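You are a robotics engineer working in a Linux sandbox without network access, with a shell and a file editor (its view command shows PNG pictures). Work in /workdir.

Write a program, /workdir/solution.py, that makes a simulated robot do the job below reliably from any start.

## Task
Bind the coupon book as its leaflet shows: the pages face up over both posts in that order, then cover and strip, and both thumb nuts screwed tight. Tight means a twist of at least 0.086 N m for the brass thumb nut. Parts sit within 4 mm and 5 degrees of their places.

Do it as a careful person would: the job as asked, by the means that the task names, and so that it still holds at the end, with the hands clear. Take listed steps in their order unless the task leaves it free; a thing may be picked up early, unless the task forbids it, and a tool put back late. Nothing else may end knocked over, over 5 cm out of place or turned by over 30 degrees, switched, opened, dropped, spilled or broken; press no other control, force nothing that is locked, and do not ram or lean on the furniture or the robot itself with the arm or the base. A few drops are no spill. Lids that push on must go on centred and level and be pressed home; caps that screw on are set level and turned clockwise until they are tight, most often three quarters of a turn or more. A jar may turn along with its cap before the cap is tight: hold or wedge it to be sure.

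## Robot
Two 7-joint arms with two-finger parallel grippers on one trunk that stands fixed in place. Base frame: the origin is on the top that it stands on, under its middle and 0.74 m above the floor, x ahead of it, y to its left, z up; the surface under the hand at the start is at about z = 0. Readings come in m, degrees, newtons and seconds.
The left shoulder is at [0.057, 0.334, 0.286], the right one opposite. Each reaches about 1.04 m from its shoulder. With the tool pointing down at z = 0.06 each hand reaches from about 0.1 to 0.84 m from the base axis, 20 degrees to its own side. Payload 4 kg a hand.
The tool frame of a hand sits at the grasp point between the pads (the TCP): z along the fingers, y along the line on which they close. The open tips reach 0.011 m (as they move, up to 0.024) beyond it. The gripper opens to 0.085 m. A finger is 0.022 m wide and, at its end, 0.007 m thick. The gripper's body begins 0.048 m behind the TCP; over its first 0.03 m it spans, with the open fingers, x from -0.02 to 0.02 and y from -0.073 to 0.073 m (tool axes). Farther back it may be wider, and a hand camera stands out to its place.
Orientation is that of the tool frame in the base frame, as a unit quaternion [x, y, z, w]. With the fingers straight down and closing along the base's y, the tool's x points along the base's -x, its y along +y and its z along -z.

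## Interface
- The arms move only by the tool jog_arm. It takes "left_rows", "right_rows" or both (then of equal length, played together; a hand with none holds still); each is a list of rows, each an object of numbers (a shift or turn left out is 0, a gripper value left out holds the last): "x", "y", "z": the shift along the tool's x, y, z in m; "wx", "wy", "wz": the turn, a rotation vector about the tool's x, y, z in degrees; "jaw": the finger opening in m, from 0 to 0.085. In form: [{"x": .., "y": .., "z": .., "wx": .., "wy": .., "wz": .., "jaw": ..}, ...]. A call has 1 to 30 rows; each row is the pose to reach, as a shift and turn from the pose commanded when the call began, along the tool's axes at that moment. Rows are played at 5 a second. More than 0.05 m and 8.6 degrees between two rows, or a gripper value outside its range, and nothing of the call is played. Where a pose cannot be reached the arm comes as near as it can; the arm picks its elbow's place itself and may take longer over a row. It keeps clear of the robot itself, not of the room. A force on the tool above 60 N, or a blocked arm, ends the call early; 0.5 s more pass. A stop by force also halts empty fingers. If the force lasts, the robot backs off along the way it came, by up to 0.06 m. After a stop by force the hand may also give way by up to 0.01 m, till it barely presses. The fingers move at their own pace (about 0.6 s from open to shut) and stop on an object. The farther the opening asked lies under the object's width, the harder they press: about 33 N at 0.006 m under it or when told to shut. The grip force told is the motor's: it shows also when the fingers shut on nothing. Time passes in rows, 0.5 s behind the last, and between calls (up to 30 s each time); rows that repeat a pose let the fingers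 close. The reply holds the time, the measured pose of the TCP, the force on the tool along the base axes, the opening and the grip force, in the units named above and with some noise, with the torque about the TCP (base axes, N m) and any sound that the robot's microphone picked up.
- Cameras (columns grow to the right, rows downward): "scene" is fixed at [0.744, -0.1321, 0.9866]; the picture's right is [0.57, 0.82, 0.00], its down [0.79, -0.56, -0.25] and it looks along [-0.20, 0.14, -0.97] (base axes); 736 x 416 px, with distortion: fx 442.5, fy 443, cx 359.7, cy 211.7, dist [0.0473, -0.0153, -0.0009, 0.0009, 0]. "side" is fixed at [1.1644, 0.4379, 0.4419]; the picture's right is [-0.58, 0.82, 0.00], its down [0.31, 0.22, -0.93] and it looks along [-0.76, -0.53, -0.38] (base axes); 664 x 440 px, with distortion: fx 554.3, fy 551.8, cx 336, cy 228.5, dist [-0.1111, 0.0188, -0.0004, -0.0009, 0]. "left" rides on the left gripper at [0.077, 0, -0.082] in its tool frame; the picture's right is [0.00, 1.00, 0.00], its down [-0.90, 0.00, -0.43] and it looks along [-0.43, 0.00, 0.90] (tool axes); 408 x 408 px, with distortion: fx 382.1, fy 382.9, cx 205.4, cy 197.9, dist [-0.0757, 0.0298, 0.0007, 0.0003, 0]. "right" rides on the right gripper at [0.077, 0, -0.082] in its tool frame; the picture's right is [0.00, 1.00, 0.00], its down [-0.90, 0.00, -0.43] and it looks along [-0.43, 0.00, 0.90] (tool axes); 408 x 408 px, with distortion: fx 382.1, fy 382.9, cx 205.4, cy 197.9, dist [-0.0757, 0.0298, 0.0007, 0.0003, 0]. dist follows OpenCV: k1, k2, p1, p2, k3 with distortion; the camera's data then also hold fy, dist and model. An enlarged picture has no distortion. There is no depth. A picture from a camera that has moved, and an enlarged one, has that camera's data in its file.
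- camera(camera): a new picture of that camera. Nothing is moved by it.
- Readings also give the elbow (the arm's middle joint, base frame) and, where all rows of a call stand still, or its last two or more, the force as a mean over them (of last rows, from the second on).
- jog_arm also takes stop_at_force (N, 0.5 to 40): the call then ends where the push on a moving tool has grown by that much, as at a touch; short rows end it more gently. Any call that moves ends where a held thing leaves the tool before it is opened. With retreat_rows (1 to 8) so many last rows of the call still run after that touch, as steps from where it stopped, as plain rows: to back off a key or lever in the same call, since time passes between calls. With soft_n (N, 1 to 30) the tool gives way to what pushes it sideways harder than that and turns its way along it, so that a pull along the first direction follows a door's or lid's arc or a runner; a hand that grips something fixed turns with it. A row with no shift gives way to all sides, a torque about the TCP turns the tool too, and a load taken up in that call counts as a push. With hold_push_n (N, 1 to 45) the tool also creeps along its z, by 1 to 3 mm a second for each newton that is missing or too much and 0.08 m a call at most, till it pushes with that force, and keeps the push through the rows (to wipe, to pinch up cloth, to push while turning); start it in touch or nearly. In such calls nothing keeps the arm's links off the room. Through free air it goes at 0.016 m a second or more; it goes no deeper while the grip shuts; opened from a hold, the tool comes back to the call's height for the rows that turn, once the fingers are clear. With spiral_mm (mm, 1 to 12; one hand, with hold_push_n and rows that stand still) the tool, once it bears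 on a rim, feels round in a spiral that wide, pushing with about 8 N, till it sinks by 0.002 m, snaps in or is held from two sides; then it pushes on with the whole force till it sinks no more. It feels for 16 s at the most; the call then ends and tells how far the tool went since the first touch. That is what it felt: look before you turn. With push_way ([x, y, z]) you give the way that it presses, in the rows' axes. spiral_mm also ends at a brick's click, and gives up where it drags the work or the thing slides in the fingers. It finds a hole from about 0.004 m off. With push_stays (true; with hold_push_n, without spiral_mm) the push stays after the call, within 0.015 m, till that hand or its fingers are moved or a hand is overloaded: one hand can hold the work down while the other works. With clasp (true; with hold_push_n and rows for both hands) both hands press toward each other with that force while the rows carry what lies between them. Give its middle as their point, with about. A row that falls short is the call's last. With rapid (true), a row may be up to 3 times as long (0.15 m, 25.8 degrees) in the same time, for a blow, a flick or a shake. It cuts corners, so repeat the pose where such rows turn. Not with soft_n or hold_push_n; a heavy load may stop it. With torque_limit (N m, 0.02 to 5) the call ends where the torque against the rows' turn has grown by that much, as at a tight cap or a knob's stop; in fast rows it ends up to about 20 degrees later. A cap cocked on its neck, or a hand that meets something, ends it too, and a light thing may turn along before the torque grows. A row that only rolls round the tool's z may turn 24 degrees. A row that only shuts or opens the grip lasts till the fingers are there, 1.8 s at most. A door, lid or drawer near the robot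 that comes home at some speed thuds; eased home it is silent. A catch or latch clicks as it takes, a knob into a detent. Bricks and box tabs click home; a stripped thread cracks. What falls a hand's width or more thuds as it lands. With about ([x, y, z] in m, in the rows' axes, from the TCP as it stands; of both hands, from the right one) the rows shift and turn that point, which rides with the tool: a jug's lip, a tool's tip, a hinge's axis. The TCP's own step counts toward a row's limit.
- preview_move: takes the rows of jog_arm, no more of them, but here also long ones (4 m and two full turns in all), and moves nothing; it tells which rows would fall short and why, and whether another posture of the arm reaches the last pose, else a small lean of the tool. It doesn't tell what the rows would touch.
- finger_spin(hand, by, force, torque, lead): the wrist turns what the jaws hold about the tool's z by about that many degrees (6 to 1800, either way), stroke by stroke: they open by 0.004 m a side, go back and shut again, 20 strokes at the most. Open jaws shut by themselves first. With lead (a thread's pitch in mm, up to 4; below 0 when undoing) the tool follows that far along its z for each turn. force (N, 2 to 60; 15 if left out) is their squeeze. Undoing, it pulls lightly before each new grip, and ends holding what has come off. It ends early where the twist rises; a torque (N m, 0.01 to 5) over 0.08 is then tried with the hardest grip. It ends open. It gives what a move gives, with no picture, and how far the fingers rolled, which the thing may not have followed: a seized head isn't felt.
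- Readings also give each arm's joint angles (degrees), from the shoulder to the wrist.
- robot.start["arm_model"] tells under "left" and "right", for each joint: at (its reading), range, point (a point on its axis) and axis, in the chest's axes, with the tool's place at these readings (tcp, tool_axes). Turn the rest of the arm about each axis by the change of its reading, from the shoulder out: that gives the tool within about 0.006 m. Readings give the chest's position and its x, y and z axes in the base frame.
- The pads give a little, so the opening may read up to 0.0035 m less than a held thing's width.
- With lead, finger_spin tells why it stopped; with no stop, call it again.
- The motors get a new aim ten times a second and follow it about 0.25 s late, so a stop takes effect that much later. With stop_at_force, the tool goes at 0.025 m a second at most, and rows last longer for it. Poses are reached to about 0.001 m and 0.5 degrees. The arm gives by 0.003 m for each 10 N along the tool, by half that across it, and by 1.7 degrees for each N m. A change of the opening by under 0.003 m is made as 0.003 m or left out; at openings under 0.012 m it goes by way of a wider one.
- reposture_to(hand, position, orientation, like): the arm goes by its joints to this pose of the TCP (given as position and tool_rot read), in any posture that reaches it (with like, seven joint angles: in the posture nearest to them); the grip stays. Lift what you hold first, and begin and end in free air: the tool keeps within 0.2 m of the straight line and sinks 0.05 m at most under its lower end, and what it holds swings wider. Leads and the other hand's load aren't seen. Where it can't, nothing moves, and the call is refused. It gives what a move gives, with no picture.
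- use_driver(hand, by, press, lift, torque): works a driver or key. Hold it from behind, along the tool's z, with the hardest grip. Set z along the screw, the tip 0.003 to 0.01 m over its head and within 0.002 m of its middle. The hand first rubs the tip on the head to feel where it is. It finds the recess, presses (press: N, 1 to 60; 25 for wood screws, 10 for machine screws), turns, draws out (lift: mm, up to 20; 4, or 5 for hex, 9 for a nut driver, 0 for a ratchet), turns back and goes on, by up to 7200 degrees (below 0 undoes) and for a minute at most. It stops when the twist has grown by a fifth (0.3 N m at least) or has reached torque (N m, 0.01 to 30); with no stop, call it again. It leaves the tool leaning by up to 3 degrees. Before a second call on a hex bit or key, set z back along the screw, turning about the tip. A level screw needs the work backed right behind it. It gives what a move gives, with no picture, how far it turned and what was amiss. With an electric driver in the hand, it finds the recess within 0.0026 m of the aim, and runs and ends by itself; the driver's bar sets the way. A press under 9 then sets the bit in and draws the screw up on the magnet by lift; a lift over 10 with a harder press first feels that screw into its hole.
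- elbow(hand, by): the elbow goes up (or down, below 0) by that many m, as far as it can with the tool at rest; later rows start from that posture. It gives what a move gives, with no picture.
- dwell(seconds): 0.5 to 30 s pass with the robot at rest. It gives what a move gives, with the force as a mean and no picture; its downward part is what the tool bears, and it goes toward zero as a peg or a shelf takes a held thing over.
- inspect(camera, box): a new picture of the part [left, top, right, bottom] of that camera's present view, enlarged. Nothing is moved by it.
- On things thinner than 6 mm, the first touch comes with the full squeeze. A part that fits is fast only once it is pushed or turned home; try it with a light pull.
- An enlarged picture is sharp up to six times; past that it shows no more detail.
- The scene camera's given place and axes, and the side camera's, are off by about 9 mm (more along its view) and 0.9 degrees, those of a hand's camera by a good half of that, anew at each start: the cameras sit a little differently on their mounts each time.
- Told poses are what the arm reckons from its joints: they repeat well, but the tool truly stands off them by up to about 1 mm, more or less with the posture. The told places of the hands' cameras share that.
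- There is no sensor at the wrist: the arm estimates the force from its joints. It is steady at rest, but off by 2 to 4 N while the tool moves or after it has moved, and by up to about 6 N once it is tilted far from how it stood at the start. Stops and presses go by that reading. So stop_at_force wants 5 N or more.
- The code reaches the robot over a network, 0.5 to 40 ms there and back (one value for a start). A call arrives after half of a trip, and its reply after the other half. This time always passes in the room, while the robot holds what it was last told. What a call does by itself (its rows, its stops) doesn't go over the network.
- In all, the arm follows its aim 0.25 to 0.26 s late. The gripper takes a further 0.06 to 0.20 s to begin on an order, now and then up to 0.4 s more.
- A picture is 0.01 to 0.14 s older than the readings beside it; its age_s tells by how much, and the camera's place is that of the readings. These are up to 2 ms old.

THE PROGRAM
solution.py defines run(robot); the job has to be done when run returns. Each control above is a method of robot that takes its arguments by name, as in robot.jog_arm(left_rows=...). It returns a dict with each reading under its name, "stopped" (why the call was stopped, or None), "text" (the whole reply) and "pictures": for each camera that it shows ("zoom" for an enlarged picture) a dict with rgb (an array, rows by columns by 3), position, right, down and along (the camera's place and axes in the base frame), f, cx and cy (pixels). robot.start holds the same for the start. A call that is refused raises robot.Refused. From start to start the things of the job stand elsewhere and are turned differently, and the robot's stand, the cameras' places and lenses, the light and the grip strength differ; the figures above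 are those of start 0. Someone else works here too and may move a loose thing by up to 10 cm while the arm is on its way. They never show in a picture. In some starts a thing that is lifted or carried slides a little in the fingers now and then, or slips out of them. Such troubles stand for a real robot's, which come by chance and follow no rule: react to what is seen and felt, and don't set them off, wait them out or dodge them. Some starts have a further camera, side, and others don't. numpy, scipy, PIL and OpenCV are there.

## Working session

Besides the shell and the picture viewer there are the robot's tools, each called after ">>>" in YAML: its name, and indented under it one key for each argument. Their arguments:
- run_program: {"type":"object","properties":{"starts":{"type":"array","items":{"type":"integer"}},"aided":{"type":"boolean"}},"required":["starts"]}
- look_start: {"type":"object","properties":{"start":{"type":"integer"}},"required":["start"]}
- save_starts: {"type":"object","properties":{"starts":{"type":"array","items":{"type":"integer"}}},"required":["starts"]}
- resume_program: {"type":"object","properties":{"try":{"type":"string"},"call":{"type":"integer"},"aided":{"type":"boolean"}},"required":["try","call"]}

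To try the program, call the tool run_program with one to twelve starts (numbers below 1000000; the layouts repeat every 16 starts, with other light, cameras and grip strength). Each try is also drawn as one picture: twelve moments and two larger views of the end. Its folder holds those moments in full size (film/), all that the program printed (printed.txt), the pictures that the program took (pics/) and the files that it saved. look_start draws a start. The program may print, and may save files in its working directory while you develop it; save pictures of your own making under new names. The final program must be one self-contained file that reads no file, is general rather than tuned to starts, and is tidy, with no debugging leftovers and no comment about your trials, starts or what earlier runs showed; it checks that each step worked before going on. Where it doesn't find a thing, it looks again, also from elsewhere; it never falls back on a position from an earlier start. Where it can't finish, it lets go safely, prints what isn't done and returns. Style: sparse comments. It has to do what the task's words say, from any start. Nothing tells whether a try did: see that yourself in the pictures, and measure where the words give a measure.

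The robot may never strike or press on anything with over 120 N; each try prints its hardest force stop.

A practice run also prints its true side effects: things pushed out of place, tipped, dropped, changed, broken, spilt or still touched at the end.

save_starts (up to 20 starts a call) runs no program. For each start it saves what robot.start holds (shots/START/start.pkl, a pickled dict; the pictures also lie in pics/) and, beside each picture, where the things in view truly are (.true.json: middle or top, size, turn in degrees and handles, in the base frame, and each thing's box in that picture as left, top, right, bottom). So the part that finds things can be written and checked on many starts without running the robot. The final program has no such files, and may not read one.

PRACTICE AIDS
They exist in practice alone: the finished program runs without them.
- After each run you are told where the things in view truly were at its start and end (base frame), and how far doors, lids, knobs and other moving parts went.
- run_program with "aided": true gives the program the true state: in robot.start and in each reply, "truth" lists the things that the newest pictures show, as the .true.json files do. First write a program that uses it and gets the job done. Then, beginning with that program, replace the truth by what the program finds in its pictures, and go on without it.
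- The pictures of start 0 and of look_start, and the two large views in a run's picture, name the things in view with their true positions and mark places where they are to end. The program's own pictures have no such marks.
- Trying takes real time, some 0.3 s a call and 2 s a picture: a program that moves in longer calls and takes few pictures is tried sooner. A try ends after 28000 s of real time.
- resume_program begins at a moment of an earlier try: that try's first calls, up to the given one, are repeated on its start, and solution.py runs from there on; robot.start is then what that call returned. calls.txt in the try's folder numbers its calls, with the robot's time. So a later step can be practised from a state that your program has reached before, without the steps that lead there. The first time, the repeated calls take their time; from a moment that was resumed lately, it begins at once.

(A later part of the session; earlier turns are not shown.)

```bash
cd /workdir; ls; ls runs 2>/dev/null | tail -20; wc -l dev/*.py solution.py; cat dev/build.sh; cat dev/sum.sh
```

```text
dev
m_scene0.png
m_scene1.png
mont.py
pics
runs
shots
solution.py
start0
t.png
t2.png
t3.png
021_start41
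021_start43
021_start44
021_start45
021_start46
021_start58
022_start1
022_start12
022_start13
022_start7
023_start49
023_start52
023_start55
023_start56
023_start59
023_start60
023_start61
023_start62
023_start63
023_start74
    37 dev/base0.py
    29 dev/load.py
   447 dev/p1_vision.py
   199 dev/p2_hand.py
   823 dev/p3_task.py
    18 dev/p9_dev.py
    29 dev/stats.py
    32 dev/t_arm.py
    41 dev/t_hand.py
    18 dev/t_pairs.py
    17 dev/t_scene.py
    31 dev/t_seated.py
    25 dev/t_small_scene.py
     9 dev/tile.py
    12 dev/x1.py
    22 dev/x2.py
    29 dev/x3.py
    31 dev/x4.py
    19 dev/x_resume.py
  1487 solution.py
  3355 total
#!/bin/bash
# build.sh dev [extra] | final
cd /workdir
if [ "$1" = final ]; then cat dev/p1_vision.py dev/p2_hand.py dev/p3_task.py | grep -v '# dev$' > solution.py
else cat dev/p1_vision.py dev/p2_hand.py dev/p3_task.py dev/p9_dev.py $2 > solution.py; fi
python3 -c "import ast;ast.parse(open('solution.py').read())" && wc -l solution.py
#!/bin/bash
# short view of a log
grep -v "^  move.* $\|picture\|  grip.* $\|back view\|^candidate" /workdir/runs/$1/log.txt | sed 's/array//g; s/np.float64//g; s/  */ /g; s/: the force on the tool changed.*/ force/; s/\[ /[/g; s/ \]/]/g' | cut -c1-${2:-170}
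```

```bash
cd /workdir; mkdir -p /tmp/dev_023 && cp dev/* /tmp/dev_023/ 2>/dev/null; cat dev/p1_vision.py
```

```text
"""Bind the coupon book: pages, cover and strip over the two posts, then both thumb nuts."""
import itertools
from collections import namedtuple

import cv2
import numpy as np
from scipy.optimize import least_squares
from scipy.spatial.transform import Rotation

MM = 0.001
BOARD_TOP, JIG_TOP, BATTEN_TOP = 9 * MM, 13 * MM, 18 * MM
WIDTH, HOLE_Y, HOLE_X = 56 * MM, 19 * MM, 60 * MM
POST_HEIGHT, POST_RADIUS, POST_THREAD, POST_TAPER, POST_FLAT = 36 * MM, 2.5 * MM, 7.5 * MM, 1.2 * MM, 1.5 * MM
NUT_RADIUS, NUT_HEIGHT, NUT_BODY = 7.5 * MM, 12 * MM, 11.4 * MM


# ---------------------------------------------------------------- poses

def shift(x=0.0, y=0.0, z=0.0):
    T = np.eye(4)
    T[:3, 3] = x, y, z
    return T


def turn(axis, degrees):
    T = np.eye(4)
    T[:3, :3] = Rotation.from_euler(axis, degrees, degrees=True).as_matrix()
    return T


def twist(v):
    T = shift(*v[:3])
    T[:3, :3] = cv2.Rodrigues(np.asarray(v[3:], float))[0]
    return T


def untwist(T):
    return np.r_[T[:3, 3], Rotation.from_matrix(T[:3, :3]).as_rotvec()]


def inverse(T):
    return np.linalg.inv(T)


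def apply(T, points):
    return np.asarray(points, float) @ T[:3, :3].T + T[:3, 3]


def level(xy, z, yaw):
    return shift(xy[0], xy[1], z) @ turn('z', yaw)


def heading(T, axis=0):
    return np.degrees(np.arctan2(T[1, axis], T[0, axis]))


def lean(T):
    return np.degrees(np.arccos(np.clip(T[2, 2], -1, 1)))


def wrap(degrees):
    return (degrees + 180) % 360 - 180


def apart(a, b):
    return float(np.hypot(a[0] - b[0], a[1] - b[1]))


def ramp(x, low, high):
    return np.clip((x - low) / (high - low), 0, 1)


# ---------------------------------------------------------------- parts

def circle(x, y, radius, count):
    t = np.arange(count) * 2 * np.pi / count
    return np.c_[x + radius * np.cos(t), y + radius * np.sin(t)]


def rectangle(length, width, spacing, corner=3.5 * MM):
    """Points along the straight sides, with their outward normals."""
    points, normals = [], []
    for normal, half, side in (((1, 0), length, width), ((0, 1), width, length)):
        along = np.linspace(corner - side / 2, side / 2 - corner, int(side / spacing))
        for n in np.array(normal) * [[1], [-1]]:
            points.append(n * half / 2 + along[:, None] * n[::-1])
            normals.append(np.tile(n, (len(along), 1)))
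    return np.vstack(points), np.vstack(normals).astype(float)


def at_height(points, z):
    return np.c_[points, np.full(len(points), z)]


def heart(count=40):
    t = (np.arange(count) + 0.5) * 2 * np.pi / count
    up = 13 * np.cos(t) - 5 * np.cos(2 * t) - 2 * np.cos(3 * t) - np.cos(4 * t)
    return np.c_[11.6 + 1.05 * up, 16.8 * np.sin(t) ** 3] * MM


def outline(hull, eye, count):
    """Points and tangents of a convex body's outline, running the same way round from any side."""
    sight = eye - hull.mean(0)
    across = np.linalg.svd(sight[None])[2][1:]
    across[1] = np.cross(across[0], sight) / np.linalg.norm(sight)
    rays = hull - eye
    flat = rays @ across.T / -(rays @ sight)[:, None]
    loop = hull[cv2.convexHull(flat.astype(np.float32), returnPoints=False)[:, 0]]
    loop = np.vstack([loop, loop[:1]])
    run = np.r_[0, np.cumsum(np.linalg.norm(np.diff(loop, axis=0) @ across.T, axis=1))]
    at = np.linspace(0, run[-1], count, endpoint=False)
    points = np.column_stack([np.interp(at, run, loop[:, k]) for k in range(3)])
    return points, np.roll(points, -1, 0) - np.roll(points, 1, 0)


def tone(hsv, hue, spread, saturation):
    near = np.exp(-(wrap(hsv[..., 0] - hue) / spread) ** 4)
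    return near * ramp(hsv[..., 1], 0.55 * saturation, saturation) * ramp(hsv[..., 2], 0.03, 0.1)


class Plate:
    """A flat part with two holes. Its frame: x toward the holes' end, z out of its face."""
    signed, width = False, WIDTH

    def __init__(self, name, colour, length=140 * MM, thick=2 * MM, hole_x=HOLE_X, hole=2.9 * MM, mark=None):
        self.name, self.colour, self.mark = name, colour, mark
        self.length, self.thick = length, thick
        self.holes = np.array([[hole_x, -HOLE_Y, 0], [hole_x, HOLE_Y, 0]])
        self.hull = np.array(list(itertools.product((-0.5, 0.5), repeat=3))) * [length, WIDTH, thick]
        self.rim, self.normal = rectangle(length, WIDTH, 2 * MM if length < WIDTH else 4 * MM)
        for centre in self.holes if hole else ():
            self.rim = np.vstack([self.rim, circle(*centre[:2], hole, 12)])
            self.normal = np.vstack([self.normal, -circle(0, 0, 1, 12)])
        self.outer = np.arange(len(self.rim)) < len(self.rim) - (24 if hole else 0)

    def channels(self, view):
        return view.rgb

    def edges(self, eye, pixel):
        """Points and tangents of the edges that show cleanly from the eye."""
        face = np.sign(eye[2]) * self.thick / 2
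        facing = ((eye[:2] - self.rim) * self.normal).sum(1)
        wall = self.thick * facing / np.linalg.norm(eye) / pixel
        near, far = (wall < 0.5) | (wall > 3.5), (wall > 3.5) & self.outer
        if abs(eye[2]) < 0.15 * np.linalg.norm(eye):
            near = far
        tangent = self.normal[:, ::-1] * [-1, 1]
        points = [at_height(self.rim[near], face), at_height(self.rim[far], -face)]
        tangents = [tangent[near], tangent[far]]
        if self.mark is not None:
            points.append(at_height(self.mark, face))
            tangents.append(np.roll(self.mark, -1, 0) - np.roll(self.mark, 1, 0))
        return np.vstack(points), at_height(np.vstack(tangents), 0)

    def box(self, x, y, grow=0.0):
        return (abs(x) < self.length / 2 + grow) & (abs(y) < WIDTH / 2 + grow)

    def margin(self, x, y):
        return self.box(x, y, 9 * MM) & ~self.box(x, y)


class Page(Plate):
    reach, cell, yaws, enough = 85 * MM, 2.5 * MM, range(0, 360, 6), 0.5

    def __init__(self, name, *colour):
        super().__init__(name, colour, mark=circle(17.7 * MM, 0, 18.7 * MM, 30))

    def tests(self, x, y):
        r = np.hypot(x - 17.7 * MM, y)
        body, disc = self.box(x, y) & (r > 20 * MM), (r > 12 * MM) & (r < 17.5 * MM)
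        yield (0, body, 0.75), (0, disc, -0.3), (1, disc, 0.25), (0, self.margin(x, y), -0.7)

    def layers(self, hsv):
        own = tone(hsv, *self.colour)
        return [own, 1 - ramp(hsv[..., 1], 0.15, 0.35)]


class Cover(Plate):
    reach, cell, yaws, enough = 85 * MM, 2.5 * MM, range(0, 360, 6), 0.5

    def __init__(self):
        super().__init__('cover', None, thick=3 * MM, mark=heart())

    def tests(self, x, y):
        r = np.hypot(x - 11.5 * MM, y)
        body = self.box(x, y) & (r > 20 * MM)
        yield (0, r < 11 * MM, 0.5), (0, body, -1.0), (1, body, 0.25), (2, body, 1.2), (2, self.margin(x, y), -1.2)

    def layers(self, hsv):
        pale = 1 - ramp(hsv[..., 1], 0.2, 0.4)
        return [tone(hsv, 355, 22, 0.45), pale, np.log(hsv[..., 2] * (1 - hsv[..., 1]) + 0.02).clip(-1.0, 0) * 0.6]


class Back(Plate):
    reach, cell, yaws, enough = 85 * MM, 2.5 * MM, range(0, 180, 6), 0.5

    def __init__(self):
        super().__init__('back', (36, 12, 0.45), thick=3 * MM, hole=0)
        # The corners lie in the jig's blocks.
        free = (abs(self.rim[:, 0]) < 50 * MM) | (abs(self.rim[:, 1]) < 12 * MM)
        self.rim, self.normal = self.rim[free], self.normal[free]

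    def edges(self, eye, pixel):
        return at_height(self.rim, self.thick / 2), at_height(self.normal[:, ::-1] * [-1, 1], 0)

    def tests(self, x, y):
        yield (0, self.box(x, y), 0.6), (0, (abs(x) < 36 * MM) & (abs(y) < 18 * MM), 0.4), (0, self.margin(x, y), -0.8)

    def layers(self, hsv):
        return [tone(hsv, *self.colour)]


class Posts(Back):
    """The bare back with its posts, or the threaded ends of some posts alone."""

    def __init__(self, ends=None):
        super().__init__()
        self.bare, top = ends is None, POST_HEIGHT - self.thick / 2
        self.tips = self.holes[[0, 1] if self.bare else ends] + [0, 0, top]
        self.foot = self.thick / 2 if self.bare else top - POST_THREAD
        profile = ((POST_RADIUS, self.foot), (POST_RADIUS, top - POST_TAPER), (POST_FLAT, top))
        self.hulls = [np.vstack([at_height(circle(x, y, r, 24), z) for r, z in profile]) for x, y, _ in self.tips]

    def edges(self, eye, pixel):
        pairs = [outline(hull, eye, 40) for hull in self.hulls]
        pairs += [(hull[-24::2], np.roll(hull[-24::2], -1, 0) - np.roll(hull[-24::2], 1, 0)) for hull in self.hulls]
        pairs += [super().edges(eye, pixel)] * self.bare
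        points, tangents = (np.vstack(half) for half in zip(*pairs))
        real = self.bare | (points[:, 2] > self.foot + 0.1 * MM)
        return points[real], tangents[real]


class Strip(Plate):
    reach, cell, yaws, enough = 38 * MM, 1.25 * MM, range(0, 180, 10), 0.3

    def __init__(self):
        super().__init__('strip', None, length=16 * MM, thick=8 * MM, hole_x=0.0)

    def channels(self, view):
        return 18 * np.sqrt(view.rgb + 4)

    def tests(self, x, y):
        body = (abs(x) < 4 * MM) & (abs(y) < 25 * MM)
        yield (0, body, 1.0), (0, (abs(x) > 10 * MM) & (abs(x) < 16 * MM) & (abs(y) < 25 * MM), -1.0)
        for end in (-y, y):
            yield (0, body, 0.5), (0, body & (end > 15 * MM), 0.5), (0, (abs(x) < 4 * MM) & (end > 32 * MM), -1.0)

    def layers(self, hsv):
        red, green, _ = np.moveaxis(cv2.cvtColor(hsv, cv2.COLOR_HSV2RGB) + 0.03, -1, 0)
        brown = np.clip(2.5 * np.log(red / green), 0, 1.3) * ramp(wrap(hsv[..., 0]), -3, 7)
        return [brown * (1 - 0.3 * np.log(2 * green)).clip(0.9, 1.7)]


class Nut:
    """A knurled cap nut. Its frame: z toward the closed end."""
    name, signed, thick, width = 'nut', True, NUT_HEIGHT, 2 * NUT_RADIUS
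    reach, cell, yaws, enough = 17 * MM, 1.25 * MM, [0], 0.15
    holes = np.zeros((1, 3))

    def __init__(self):
        profile = ((6.45 * MM, NUT_BODY / 2), (7.4 * MM, NUT_BODY / 2 - MM))
        self.hull = np.vstack([at_height(circle(0, 0, r, 48), end * z) for r, z in profile for end in (-1, 1)])

    def channels(self, view):
        green, blue = view.rgb[..., 1], view.rgb[..., 2]
        return (200 * (green - blue) / (green + blue + 12))[..., None]

    def edges(self, eye, pixel):
        return outline(self.hull, eye, 48)

    def tests(self, x, y):
        r = np.hypot(x, y)
        yield (0, r < 8 * MM, 1.0), (0, (r > 11 * MM) & (r < 16 * MM), -1.0)

    def layers(self, hsv):
        yellow = hsv[..., 1] * np.exp(-(wrap(hsv[..., 0] - 45) / 26) ** 4)
        return [ramp(yellow, 0.15, 0.8) * ramp(hsv[..., 2], 0.03, 0.12)]


# Bottom to top, as the leaflet has them: name, hue, its spread, least saturation.
PAGES = [Page('purple page', 287, 42, 0.25), Page('blue page', 216, 22, 0.28), Page('teal page', 172, 24, 0.25),
         Page('green page', 108, 34, 0.27), Page('yellow page', 56, 14, 0.3), Page('orange page', 29, 13, 0.5),
         Page('red page', 359, 14, 0.5)]
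COVER, BACK, STRIP, NUT = Cover(), Back(), Strip(), Nut()
SMALL = (STRIP, NUT)


# ---------------------------------------------------------------- seeing

def tip_reach(jaw):
    """How far the fingertips stand beyond the TCP at this opening."""
    return np.sqrt(0.0568 ** 2 - (jaw / 2 - 0.0053) ** 2) - 0.0319


def balanced(rgb):
    """Take out the colour cast, going by the grey things in the picture."""
    pixels = rgb[::4, ::4].reshape(-1, 3)
    top = pixels.max(1)
    grey = pixels[(top > 70) & (top < 245) & (pixels.min(1) > 0.74 * top)]
    if len(grey) < 0.03 * len(pixels):
        return rgb
    cast = np.median(grey / grey.mean(1, keepdims=True), axis=0)
    blown = ramp(rgb.max(2, keepdims=True), 225, 252)
    return (rgb * (blown + (1 - blown) * cast.min() / cast)).astype(np.float32)


class View:
    """An undistorted picture. mount is the hand camera's correction, shared by all its views."""

    def __init__(self, picture, mount=None, tool=None, jaw=None):
        self.rgb = balanced(cv2.GaussianBlur(picture['rgb'].astype(np.float32), (0, 0), 0.7))
        self.f, self.centre = picture['f'], np.array([picture['cx'], picture['cy']])
        self.told = shift(*picture['position'])
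        self.told[:3, :3] = np.column_stack([picture[k] for k in ('right', 'down', 'along')])
        self.mount = np.zeros(6) if mount is None else mount
        self.tool, self.jaw, self.cache = tool, jaw, {}

    @property
    def pose(self):
        return self.told @ twist(self.mount)

    def project(self, points):
        q = apply(inverse(self.pose), points)
        return self.centre + self.f * q[..., :2] / np.maximum(q[..., 2:], 1e-3)

    def slide(self, T, z):
        """The pose moved along the camera's ray to the height z."""
        ray = T[:3, 3] - self.pose[:3, 3]
        return shift(*(ray * (z - T[2, 3]) / ray[2])) @ T

    def sample(self, image, pixels):
        pixels = pixels.astype(np.float32)
        values = cv2.remap(image, pixels[..., 0], pixels[..., 1], cv2.INTER_LINEAR, borderMode=cv2.BORDER_REPLICATE)
        return values.reshape(*pixels.shape[:2], -1)

    def framed(self, pixels, margin=0.0):
        return ((pixels >= margin) & (pixels <= np.array(self.rgb.shape[1::-1]) - 1 - margin)).all(-1)

    def behind_fingers(self, points):
        if self.tool is None:
            return np.zeros(len(points), bool)
        to_tool = inverse(self.tool)
        eye = apply(to_tool, self.pose[:3, 3])
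        x, y, z = (eye + np.linspace(0.3, 1, 30)[:, None, None] * (apply(to_tool, points) - eye)).T
        return ((abs(x) < 13 * MM) & (abs(y) > self.jaw / 2 - 1.5 * MM) & (z < tip_reach(self.jaw) + 2 * MM)).any(1)

    def match(self, part, T, reach):
        """Pair the part's edge points with the strongest picture edge across each, within reach."""
        eye = apply(inverse(T), self.pose[:3, 3])
        pixel = np.linalg.norm(eye) / self.f
        points, tangents = part.edges(eye, pixel)
        world = apply(T, points)
        uv = self.project(world)
        along = self.project(apply(T, points + 0.001 * tangents)) - uv
        normal = along[:, ::-1] * [1, -1] / (np.linalg.norm(along, axis=1, keepdims=True) + 1e-12)
        keep = self.framed(uv, 4) & ~self.behind_fingers(world)
        if keep.sum() < 8:
            return None
        points, uv, normal = points[keep], uv[keep], normal[keep]
        if part.name not in self.cache:
            self.cache[part.name] = np.ascontiguousarray(part.channels(self))
        span = max(2, round(reach / pixel))
        steps = np.arange(-span - 2, span + 2.1, 0.5)
        line = uv[:, None] + steps[:, None] * normal[:, None]
        side = normal[:, None, ::-1] * [1, -1]
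        profile = sum(self.sample(self.cache[part.name], line + k * side) for k in (-1.5, 0, 1.5)) / 3
        change = profile[:, 4:] - profile[:, :-4]
        slope = -change[..., 0] if part.signed else np.linalg.norm(change, axis=2)
        steps, mid = steps[3:-3], slope[:, 1:-1]
        peak = (mid >= slope[:, :-2]) & (mid > slope[:, 2:]) & (mid > 0)
        worth = np.where(peak, np.sqrt(abs(mid)) * np.exp(-0.5 * (steps / span) ** 2), 0)
        rows, best = np.arange(len(uv)), worth.argmax(1)
        a, b, c = (slope[rows, best + k] for k in range(3))
        offset = steps[best] + 0.25 * np.clip((a - c) / np.minimum(a - 2 * b + c, -1e-6), -1, 1)
        weight = np.where(peak[rows, best], ramp(b, 5, 22), 0)
        return points, uv + offset[:, None] * normal, normal * pixel, weight

    def spot(self, part, centre, span, z, allowed=None, count=1, cell=None):
        """Best colour matches of the part, lying level at height z: a list of (score, pose).

        The score is that of the part's weakest test; a test weighs the means of (layer, region, weight).
        """
        cell = cell or part.cell
        half = int((span + part.reach) / cell)
        x, y = np.meshgrid(*[np.arange(-half, half + 1) * cell] * 2)
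        ground = np.stack([x + centre[0], y + centre[1], np.full_like(x, z)], -1)
        pixels = self.project(ground)
        hsv = cv2.cvtColor(self.sample(self.rgb, pixels) / 255, cv2.COLOR_RGB2HSV)
        layers = [layer.astype(np.float32) for layer in part.layers(hsv)]
        size = int(part.reach / cell)
        kx, ky = np.meshgrid(*[np.arange(-size, size + 1) * cell] * 2)
        score, yaws = np.full(x.shape, -9.0), np.zeros(x.shape)
        for yaw in part.yaws:
            c, s = np.cos(np.radians(yaw)), np.sin(np.radians(yaw))
            total = np.inf
            for test in part.tests(c * kx + s * ky, c * ky - s * kx):
                kernels = {}
                for layer, region, weight in test:
                    kernels[layer] = kernels.get(layer, 0) + weight * region / region.sum()
                total = np.minimum(total, sum(cv2.filter2D(layers[k], -1, kernels[k]) for k in kernels))
            yaws[total > score] = yaw
            score = np.maximum(score, total)
        score[(np.maximum(abs(x), abs(y)) > span) | ~self.framed(pixels)] = -9
        if allowed is not None:
            score[~allowed(ground)] = -9
        found = []
        for _ in range(count):
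            at = np.unravel_index(score.argmax(), score.shape)
            if score[at] > part.enough:
                found.append((score[at], level(ground[at], z, yaws[at])))
            score[np.hypot(x - x[at], y - y[at]) < 0.8 * part.reach] = -9
        return found


def fit(part, T, views, reaches=(4, 3, 2, 1, 0.7), slack=(10, 10, 10, 6, 6, 15), calibrate=False):
    """Lay the part's edges on the pictures. Gives its pose and the share of the edges that were met.

    reaches are in mm; slack is the pose's doubt along and about the part's axes (mm, degrees).
    With calibrate, the views' common camera mount is fitted as well.
    """
    doubt = np.array(slack) * np.repeat([MM, np.pi / 180], 3)
    x, mount = np.zeros(6), views[0].mount
    if calibrate:
        x, doubt = np.r_[x, mount], np.r_[doubt, [6 * MM] * 3, [0.012] * 3]

    def misfit(x, matches):
        if calibrate:
            mount[:] = x[6:]
        P = T @ twist(x[:6])
        return np.concatenate([((view.project(apply(P, m[0])) - m[1]) * m[2]).sum(1) for view, m in matches])

    for reach in np.array(reaches) * MM:
        matches = [(view, view.match(part, T @ twist(x[:6]), reach)) for view in views]
        matches = [pair for pair in matches if pair[1] is not None]
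        if not matches:
            return T, 0.0
        weight = np.concatenate([m[3] for _, m in matches])
        error = misfit(x, matches)
        jacobian = np.column_stack([(misfit(x + step, matches) - error) / 1e-5 for step in np.eye(len(x)) * 1e-5])
        step = np.zeros(len(x))
        for scale in (0.6 * reach, 0.4 * reach, 0.25 * reach, 0.25 * reach):
            w = weight / (1 + ((error + jacobian @ step) / scale) ** 2) ** 2 / (2 * scale) ** 2
            step = -np.linalg.solve(jacobian.T @ (w[:, None] * jacobian) + np.diag(doubt ** -2.0),
                                    jacobian.T @ (w * error) + x / doubt ** 2)
        x = x + step
        error = misfit(x, matches)
    return T @ twist(x[:6]), float(np.mean(weight * np.exp(-(error / (0.4 * MM)) ** 2)))
```

```bash
cd /workdir; cat dev/p2_hand.py; cat dev/p9_dev.py
```

```text
# ---------------------------------------------------------------- moving

FLIP = turn('x', 180)
HIGH, WRIST, EASY_REACH = 0.36, 0.31, 0.64


def upright(xy, z, yaw):
    """The tool pointing down, its camera standing out toward yaw."""
    return level(xy, z, yaw) @ FLIP


def raised(T, dz):
    return shift(z=dz) @ T


def fingertips(T, jaw):
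    """The corners of both fingertips."""
    return apply(T, [[x, side * (jaw / 2 + y), tip_reach(jaw)] for x in (-11 * MM, 0, 11 * MM)
                     for y in (0, 7 * MM) for side in (-1, 1)])


class Hand:
    def __init__(self, robot, name):
        self.robot, self.name, self.side = robot, name, 1 if name == 'left' else -1
        self.shoulder = np.array([0.057, 0.334 * self.side])
        self.rest = upright((0.36, 0.47 * self.side), HIGH + 0.02, 180 + 20 * self.side)
        self.lens = robot.start['pictures'][name]
        self.mount, self.book, self.parked, self.misses, self.width = np.zeros(6), None, False, 0, WIDTH
        self.read(robot.start)
        self.aim = self.pose

    def read(self, reply):
        self.reply = reply
        watch(reply)  # dev
        self.pose = shift(*reply[self.name + '_position'])
        self.pose[:3, :3] = Rotation.from_quat(reply[self.name + '_tool_rot']).as_matrix()
        self.jaw, self.squeeze = reply[self.name + '_grip_width'], reply[self.name + '_gripper_force']
        return reply

    def call(self, control, **arguments):
        """A control that leaves the tool where it pleases."""
        reply = self.read(getattr(self.robot, control)(hand=self.name, **arguments))
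        self.aim = self.pose
        return reply

    def bearing(self, T):
        return np.degrees(np.arctan2(*(T[:2, 3] - self.shoulder)[::-1]))

    def roll(self, T):
        """The wrist's roll at this pose, counted so that it never passes the joint's end."""
        return (self.side * (self.bearing(T) + 90 - heading(T, 1)) + 150) % 360 - 150

    def strain(self, T):
        """How awkward the pose is: below 1 is easy. A stretched arm would come down on the leaflet."""
        stretch = apart(apply(T, [0, 0, -WRIST]), self.shoulder) - EASY_REACH
        return abs(self.roll(T) - 15) / 170 + 3 * ramp(abs(self.roll(T) - 30), 150, 180) + max(0, 150 * (stretch - 0.015))

    def hover(self, xy, z, yaw):
        """A pose that looks down on xy. Far out it leans, so that the elbow stays bent."""
        out = np.r_[xy[:2] - self.shoulder, 0]
        reach = np.linalg.norm(out)
        tilt = np.arcsin(np.clip((reach - EASY_REACH) / (z + WRIST), 0, 0.4))
        ground = shift(*self.shoulder) @ shift(*out * min(1, (EASY_REACH + 0.16) / reach))
        return ground @ twist(np.r_[0, 0, 0, np.cross(out, [0, 0, 1]) * tilt / reach]) @ upright((0, 0), z, yaw)

    def way(self, start, goal, step):
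        """Poses from start to goal, easing in and out."""
        spin = self.bearing(goal) - self.bearing(start) - self.side * (self.roll(goal) - self.roll(start))
        if abs(wrap(spin)) < 3:
            spin = wrap(spin)
        tilt = untwist(inverse(turn('z', spin) @ start) @ goal)[3:]
        line = goal[:3, 3] - start[:3, 3]
        rows = max(np.linalg.norm(line) / step, (abs(spin) + np.degrees(np.linalg.norm(tilt))) / 8)
        sizes = np.r_[0.3, 0.7, np.ones(int(np.ceil(rows)) - 1), 0.6, 0.25] if rows > 1 else np.ones(1)
        poses = []
        for share in np.cumsum(sizes) / sizes.sum():
            T = turn('z', share * spin) @ start @ twist(np.r_[0, 0, 0, share * tilt])
            T[:3, 3] = start[:3, 3] + share * line
            poses.append(T)
        return poses

    def path(self, goals, step):
        poses = [self.aim]
        for goal in goals:
            poses += self.way(poses[-1], goal, step)
        return poses[1:]

    def rows(self, poses, jaw=None):
        rows = []
        for T in poses:
            v = untwist(inverse(self.aim) @ T)
            rows.append(dict(zip(('x', 'y', 'z', 'wx', 'wy', 'wz'), map(float, np.r_[v[:3], np.degrees(v[3:])]))))
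            if jaw is not None:
                rows[-1]['jaw'] = float(jaw)
        return rows

    def move(self, *goals, jaw=None, step=40 * MM, **options):
        """Go through the goals. False if the arm was stopped or fell short."""
        poses = self.path(goals, step)
        while poses:
            count = 1
            while count < min(30, len(poses)) and np.linalg.norm(untwist(inverse(self.aim) @ poses[count])[3:]) < 2.9:
                count += 1
            batch, poses = poses[:count], poses[count:]
            reply = self.read(self.robot.jog_arm(**{self.name + '_rows': self.rows(batch, jaw)}, **options))
            miss = untwist(inverse(self.pose) @ batch[-1])
            note('  move', self.name, batch[-1][:3, 3] * 1000, 'miss', miss[:3] * 1000, np.degrees(miss[3:]), 'F', reply[self.name + '_force'], 'jaw', self.jaw, self.squeeze, 'q', np.round(reply[self.name + '_joint angles']), reply['time_s'], reply['stopped'] or '')  # dev
            if reply['stopped'] or np.linalg.norm(miss[:3]) > 8 * MM or np.linalg.norm(miss[3:]) > 0.05:
                self.aim = self.pose
                return False
            self.aim = batch[-1]
        return True

    def folded(self):
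        """Whether the wrist is bent the way that leaves it little roll."""
        return self.reply[self.name + '_joint angles'][5] > 0

    def wound(self):
        """The wrist's roll now, with the full turns that the last joint tells of."""
        roll = self.roll(self.pose)
        return roll + 360 * round((self.reply[self.name + '_joint angles'][6] + 58 - roll) / 360)

    def unwind(self, roll):
        left = self.side * (roll - self.wound())
        while abs(left) > 5:
            part = float(np.clip(left, -140, 140))
            rows = [{'wz': float(angle)} for angle in np.linspace(0, part, int(abs(part) / 20) + 2)[1:]]
            self.read(self.robot.jog_arm(**{self.name + '_rows': rows}))
            self.aim, left = self.aim @ turn('z', part), left - part

    def reaches(self, *goals):
        poses = self.path(goals, 80 * MM)
        reply = self.robot.preview_move(**{self.name + '_rows': self.rows(poses[::-int(np.ceil(len(poses) / 30))][::-1])})
        note('  preview', reply['text'])  # dev
        return 'fall short' not in reply['text']

    def feel(self, *goals, force=6, step=3 * MM):
        """A slow move that ends at a touch. True if nothing was in the way."""
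        return self.move(*goals, step=step, stop_at_force=force)

    def search(self, width):
        """Feel for a hole in a spiral so many mm wide, and press in."""
        self.read(self.robot.jog_arm(**{self.name + '_rows': [{'z': 0.0}] * 3}, hold_push_n=8, spiral_mm=width))
        note('search', (self.pose - self.aim)[:3, 3] * 1000, self.reply['time_s'], self.reply['stopped'])  # dev
        self.aim = self.pose

    def wait(self, seconds=0.5):
        self.read(self.robot.dwell(seconds=seconds))

    def anchor(self):
        """Count the next move from where the tool truly is, which takes out what it fell short by."""
        self.aim = shift(*(self.pose[:3, 3] - self.aim[:3, 3])) @ self.aim

    def grip(self, jaw):
        self.read(self.robot.jog_arm(**{self.name + '_rows': [{'jaw': float(jaw)}]}))
        note('  grip', jaw, '->', self.jaw, self.squeeze, self.reply[self.name + '_force'], self.reply['stopped'] or '')  # dev

    def clasp(self, width):
        self.width = width
        self.grip(width - 6 * MM)
        return self.holds()

    def holds(self):
        return self.squeeze > 3 and -3.5 * MM < self.jaw - self.width < 3 * MM

    def let_go(self):
        self.grip(self.width + 10 * MM)
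        self.move(self.aim @ shift(z=-25 * MM), step=12 * MM)

    def lift(self, z):
        if self.aim[2, 3] < z:
            self.move(raised(self.aim, z - self.aim[2, 3]), step=25 * MM)

    def look(self, point=None, size=None, settled=False):
        """A picture from the hand, enlarged to about size around point if that is given."""
        if not settled:
            self.wait()
        height, width = self.lens['rgb'].shape[:2]
        box = [0, 0, width, height]
        if point is not None:
            camera = self.pose @ shift(0.077, 0, -0.082) @ turn('y', -25.5) @ turn('z', 90) @ twist(self.mount)
            box = zoom_box(self.lens, apply(inverse(camera), point), size)
        picture = self.robot.inspect(camera=self.name, box=box)['pictures']['zoom']
        keep_picture(self, picture)  # dev
        return View(picture, self.mount, self.pose, self.jaw)

    def look_at(self, part, T, size=None):
        return self.look(T[:3, 3], size or part.width + 0.035) if part in SMALL else self.look()


def zoom_box(lens, point, size):
    """The picture's part that shows size around a point, which is given in the camera's frame."""
    height, width = lens['rgb'].shape[:2]
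    half = min(max(lens['f'] * size / 2 / point[2], 36), height / 2)
    u = np.clip(lens['cx'] + lens['f'] * point[0] / point[2], half, width - half)
    v = np.clip(lens['cy'] + lens['f'] * point[1] / point[2], half, height - half)
    return [int(u - half), int(v - half), int(u + half), int(v + half)]


import pickle as _pk
np.set_printoptions(precision=2, suppress=True, linewidth=250)
_LOG = open('log.txt', 'w'); _N = [0]
def note(*a):
    print(*[round(float(x), 3) if isinstance(x, (float, np.floating)) else x for x in a], file=_LOG, flush=True)
def keep_picture(hand, picture):
    _N[0] += 1
    note('  picture', _N[0])
    _pk.dump(dict({k: v for k, v in picture.items() if k != 'rgb'}, hand=hand and (hand.name, hand.mount.copy(), hand.pose, hand.jaw)), open(f'v{_N[0]:03d}.pkl', 'wb'))
    cv2.imwrite(f'v{_N[0]:03d}.png', picture['rgb'][:, :, ::-1])
_seen = set()
def watch(reply):
    for line in reply['text'].split('\n'):
        if ('hardest' in line or 'sound' in line or 'heard' in line) and line not in _seen:
            note('WATCH', reply['time_s'], line)
            if 'hardest' in line: _seen.add(line)
```

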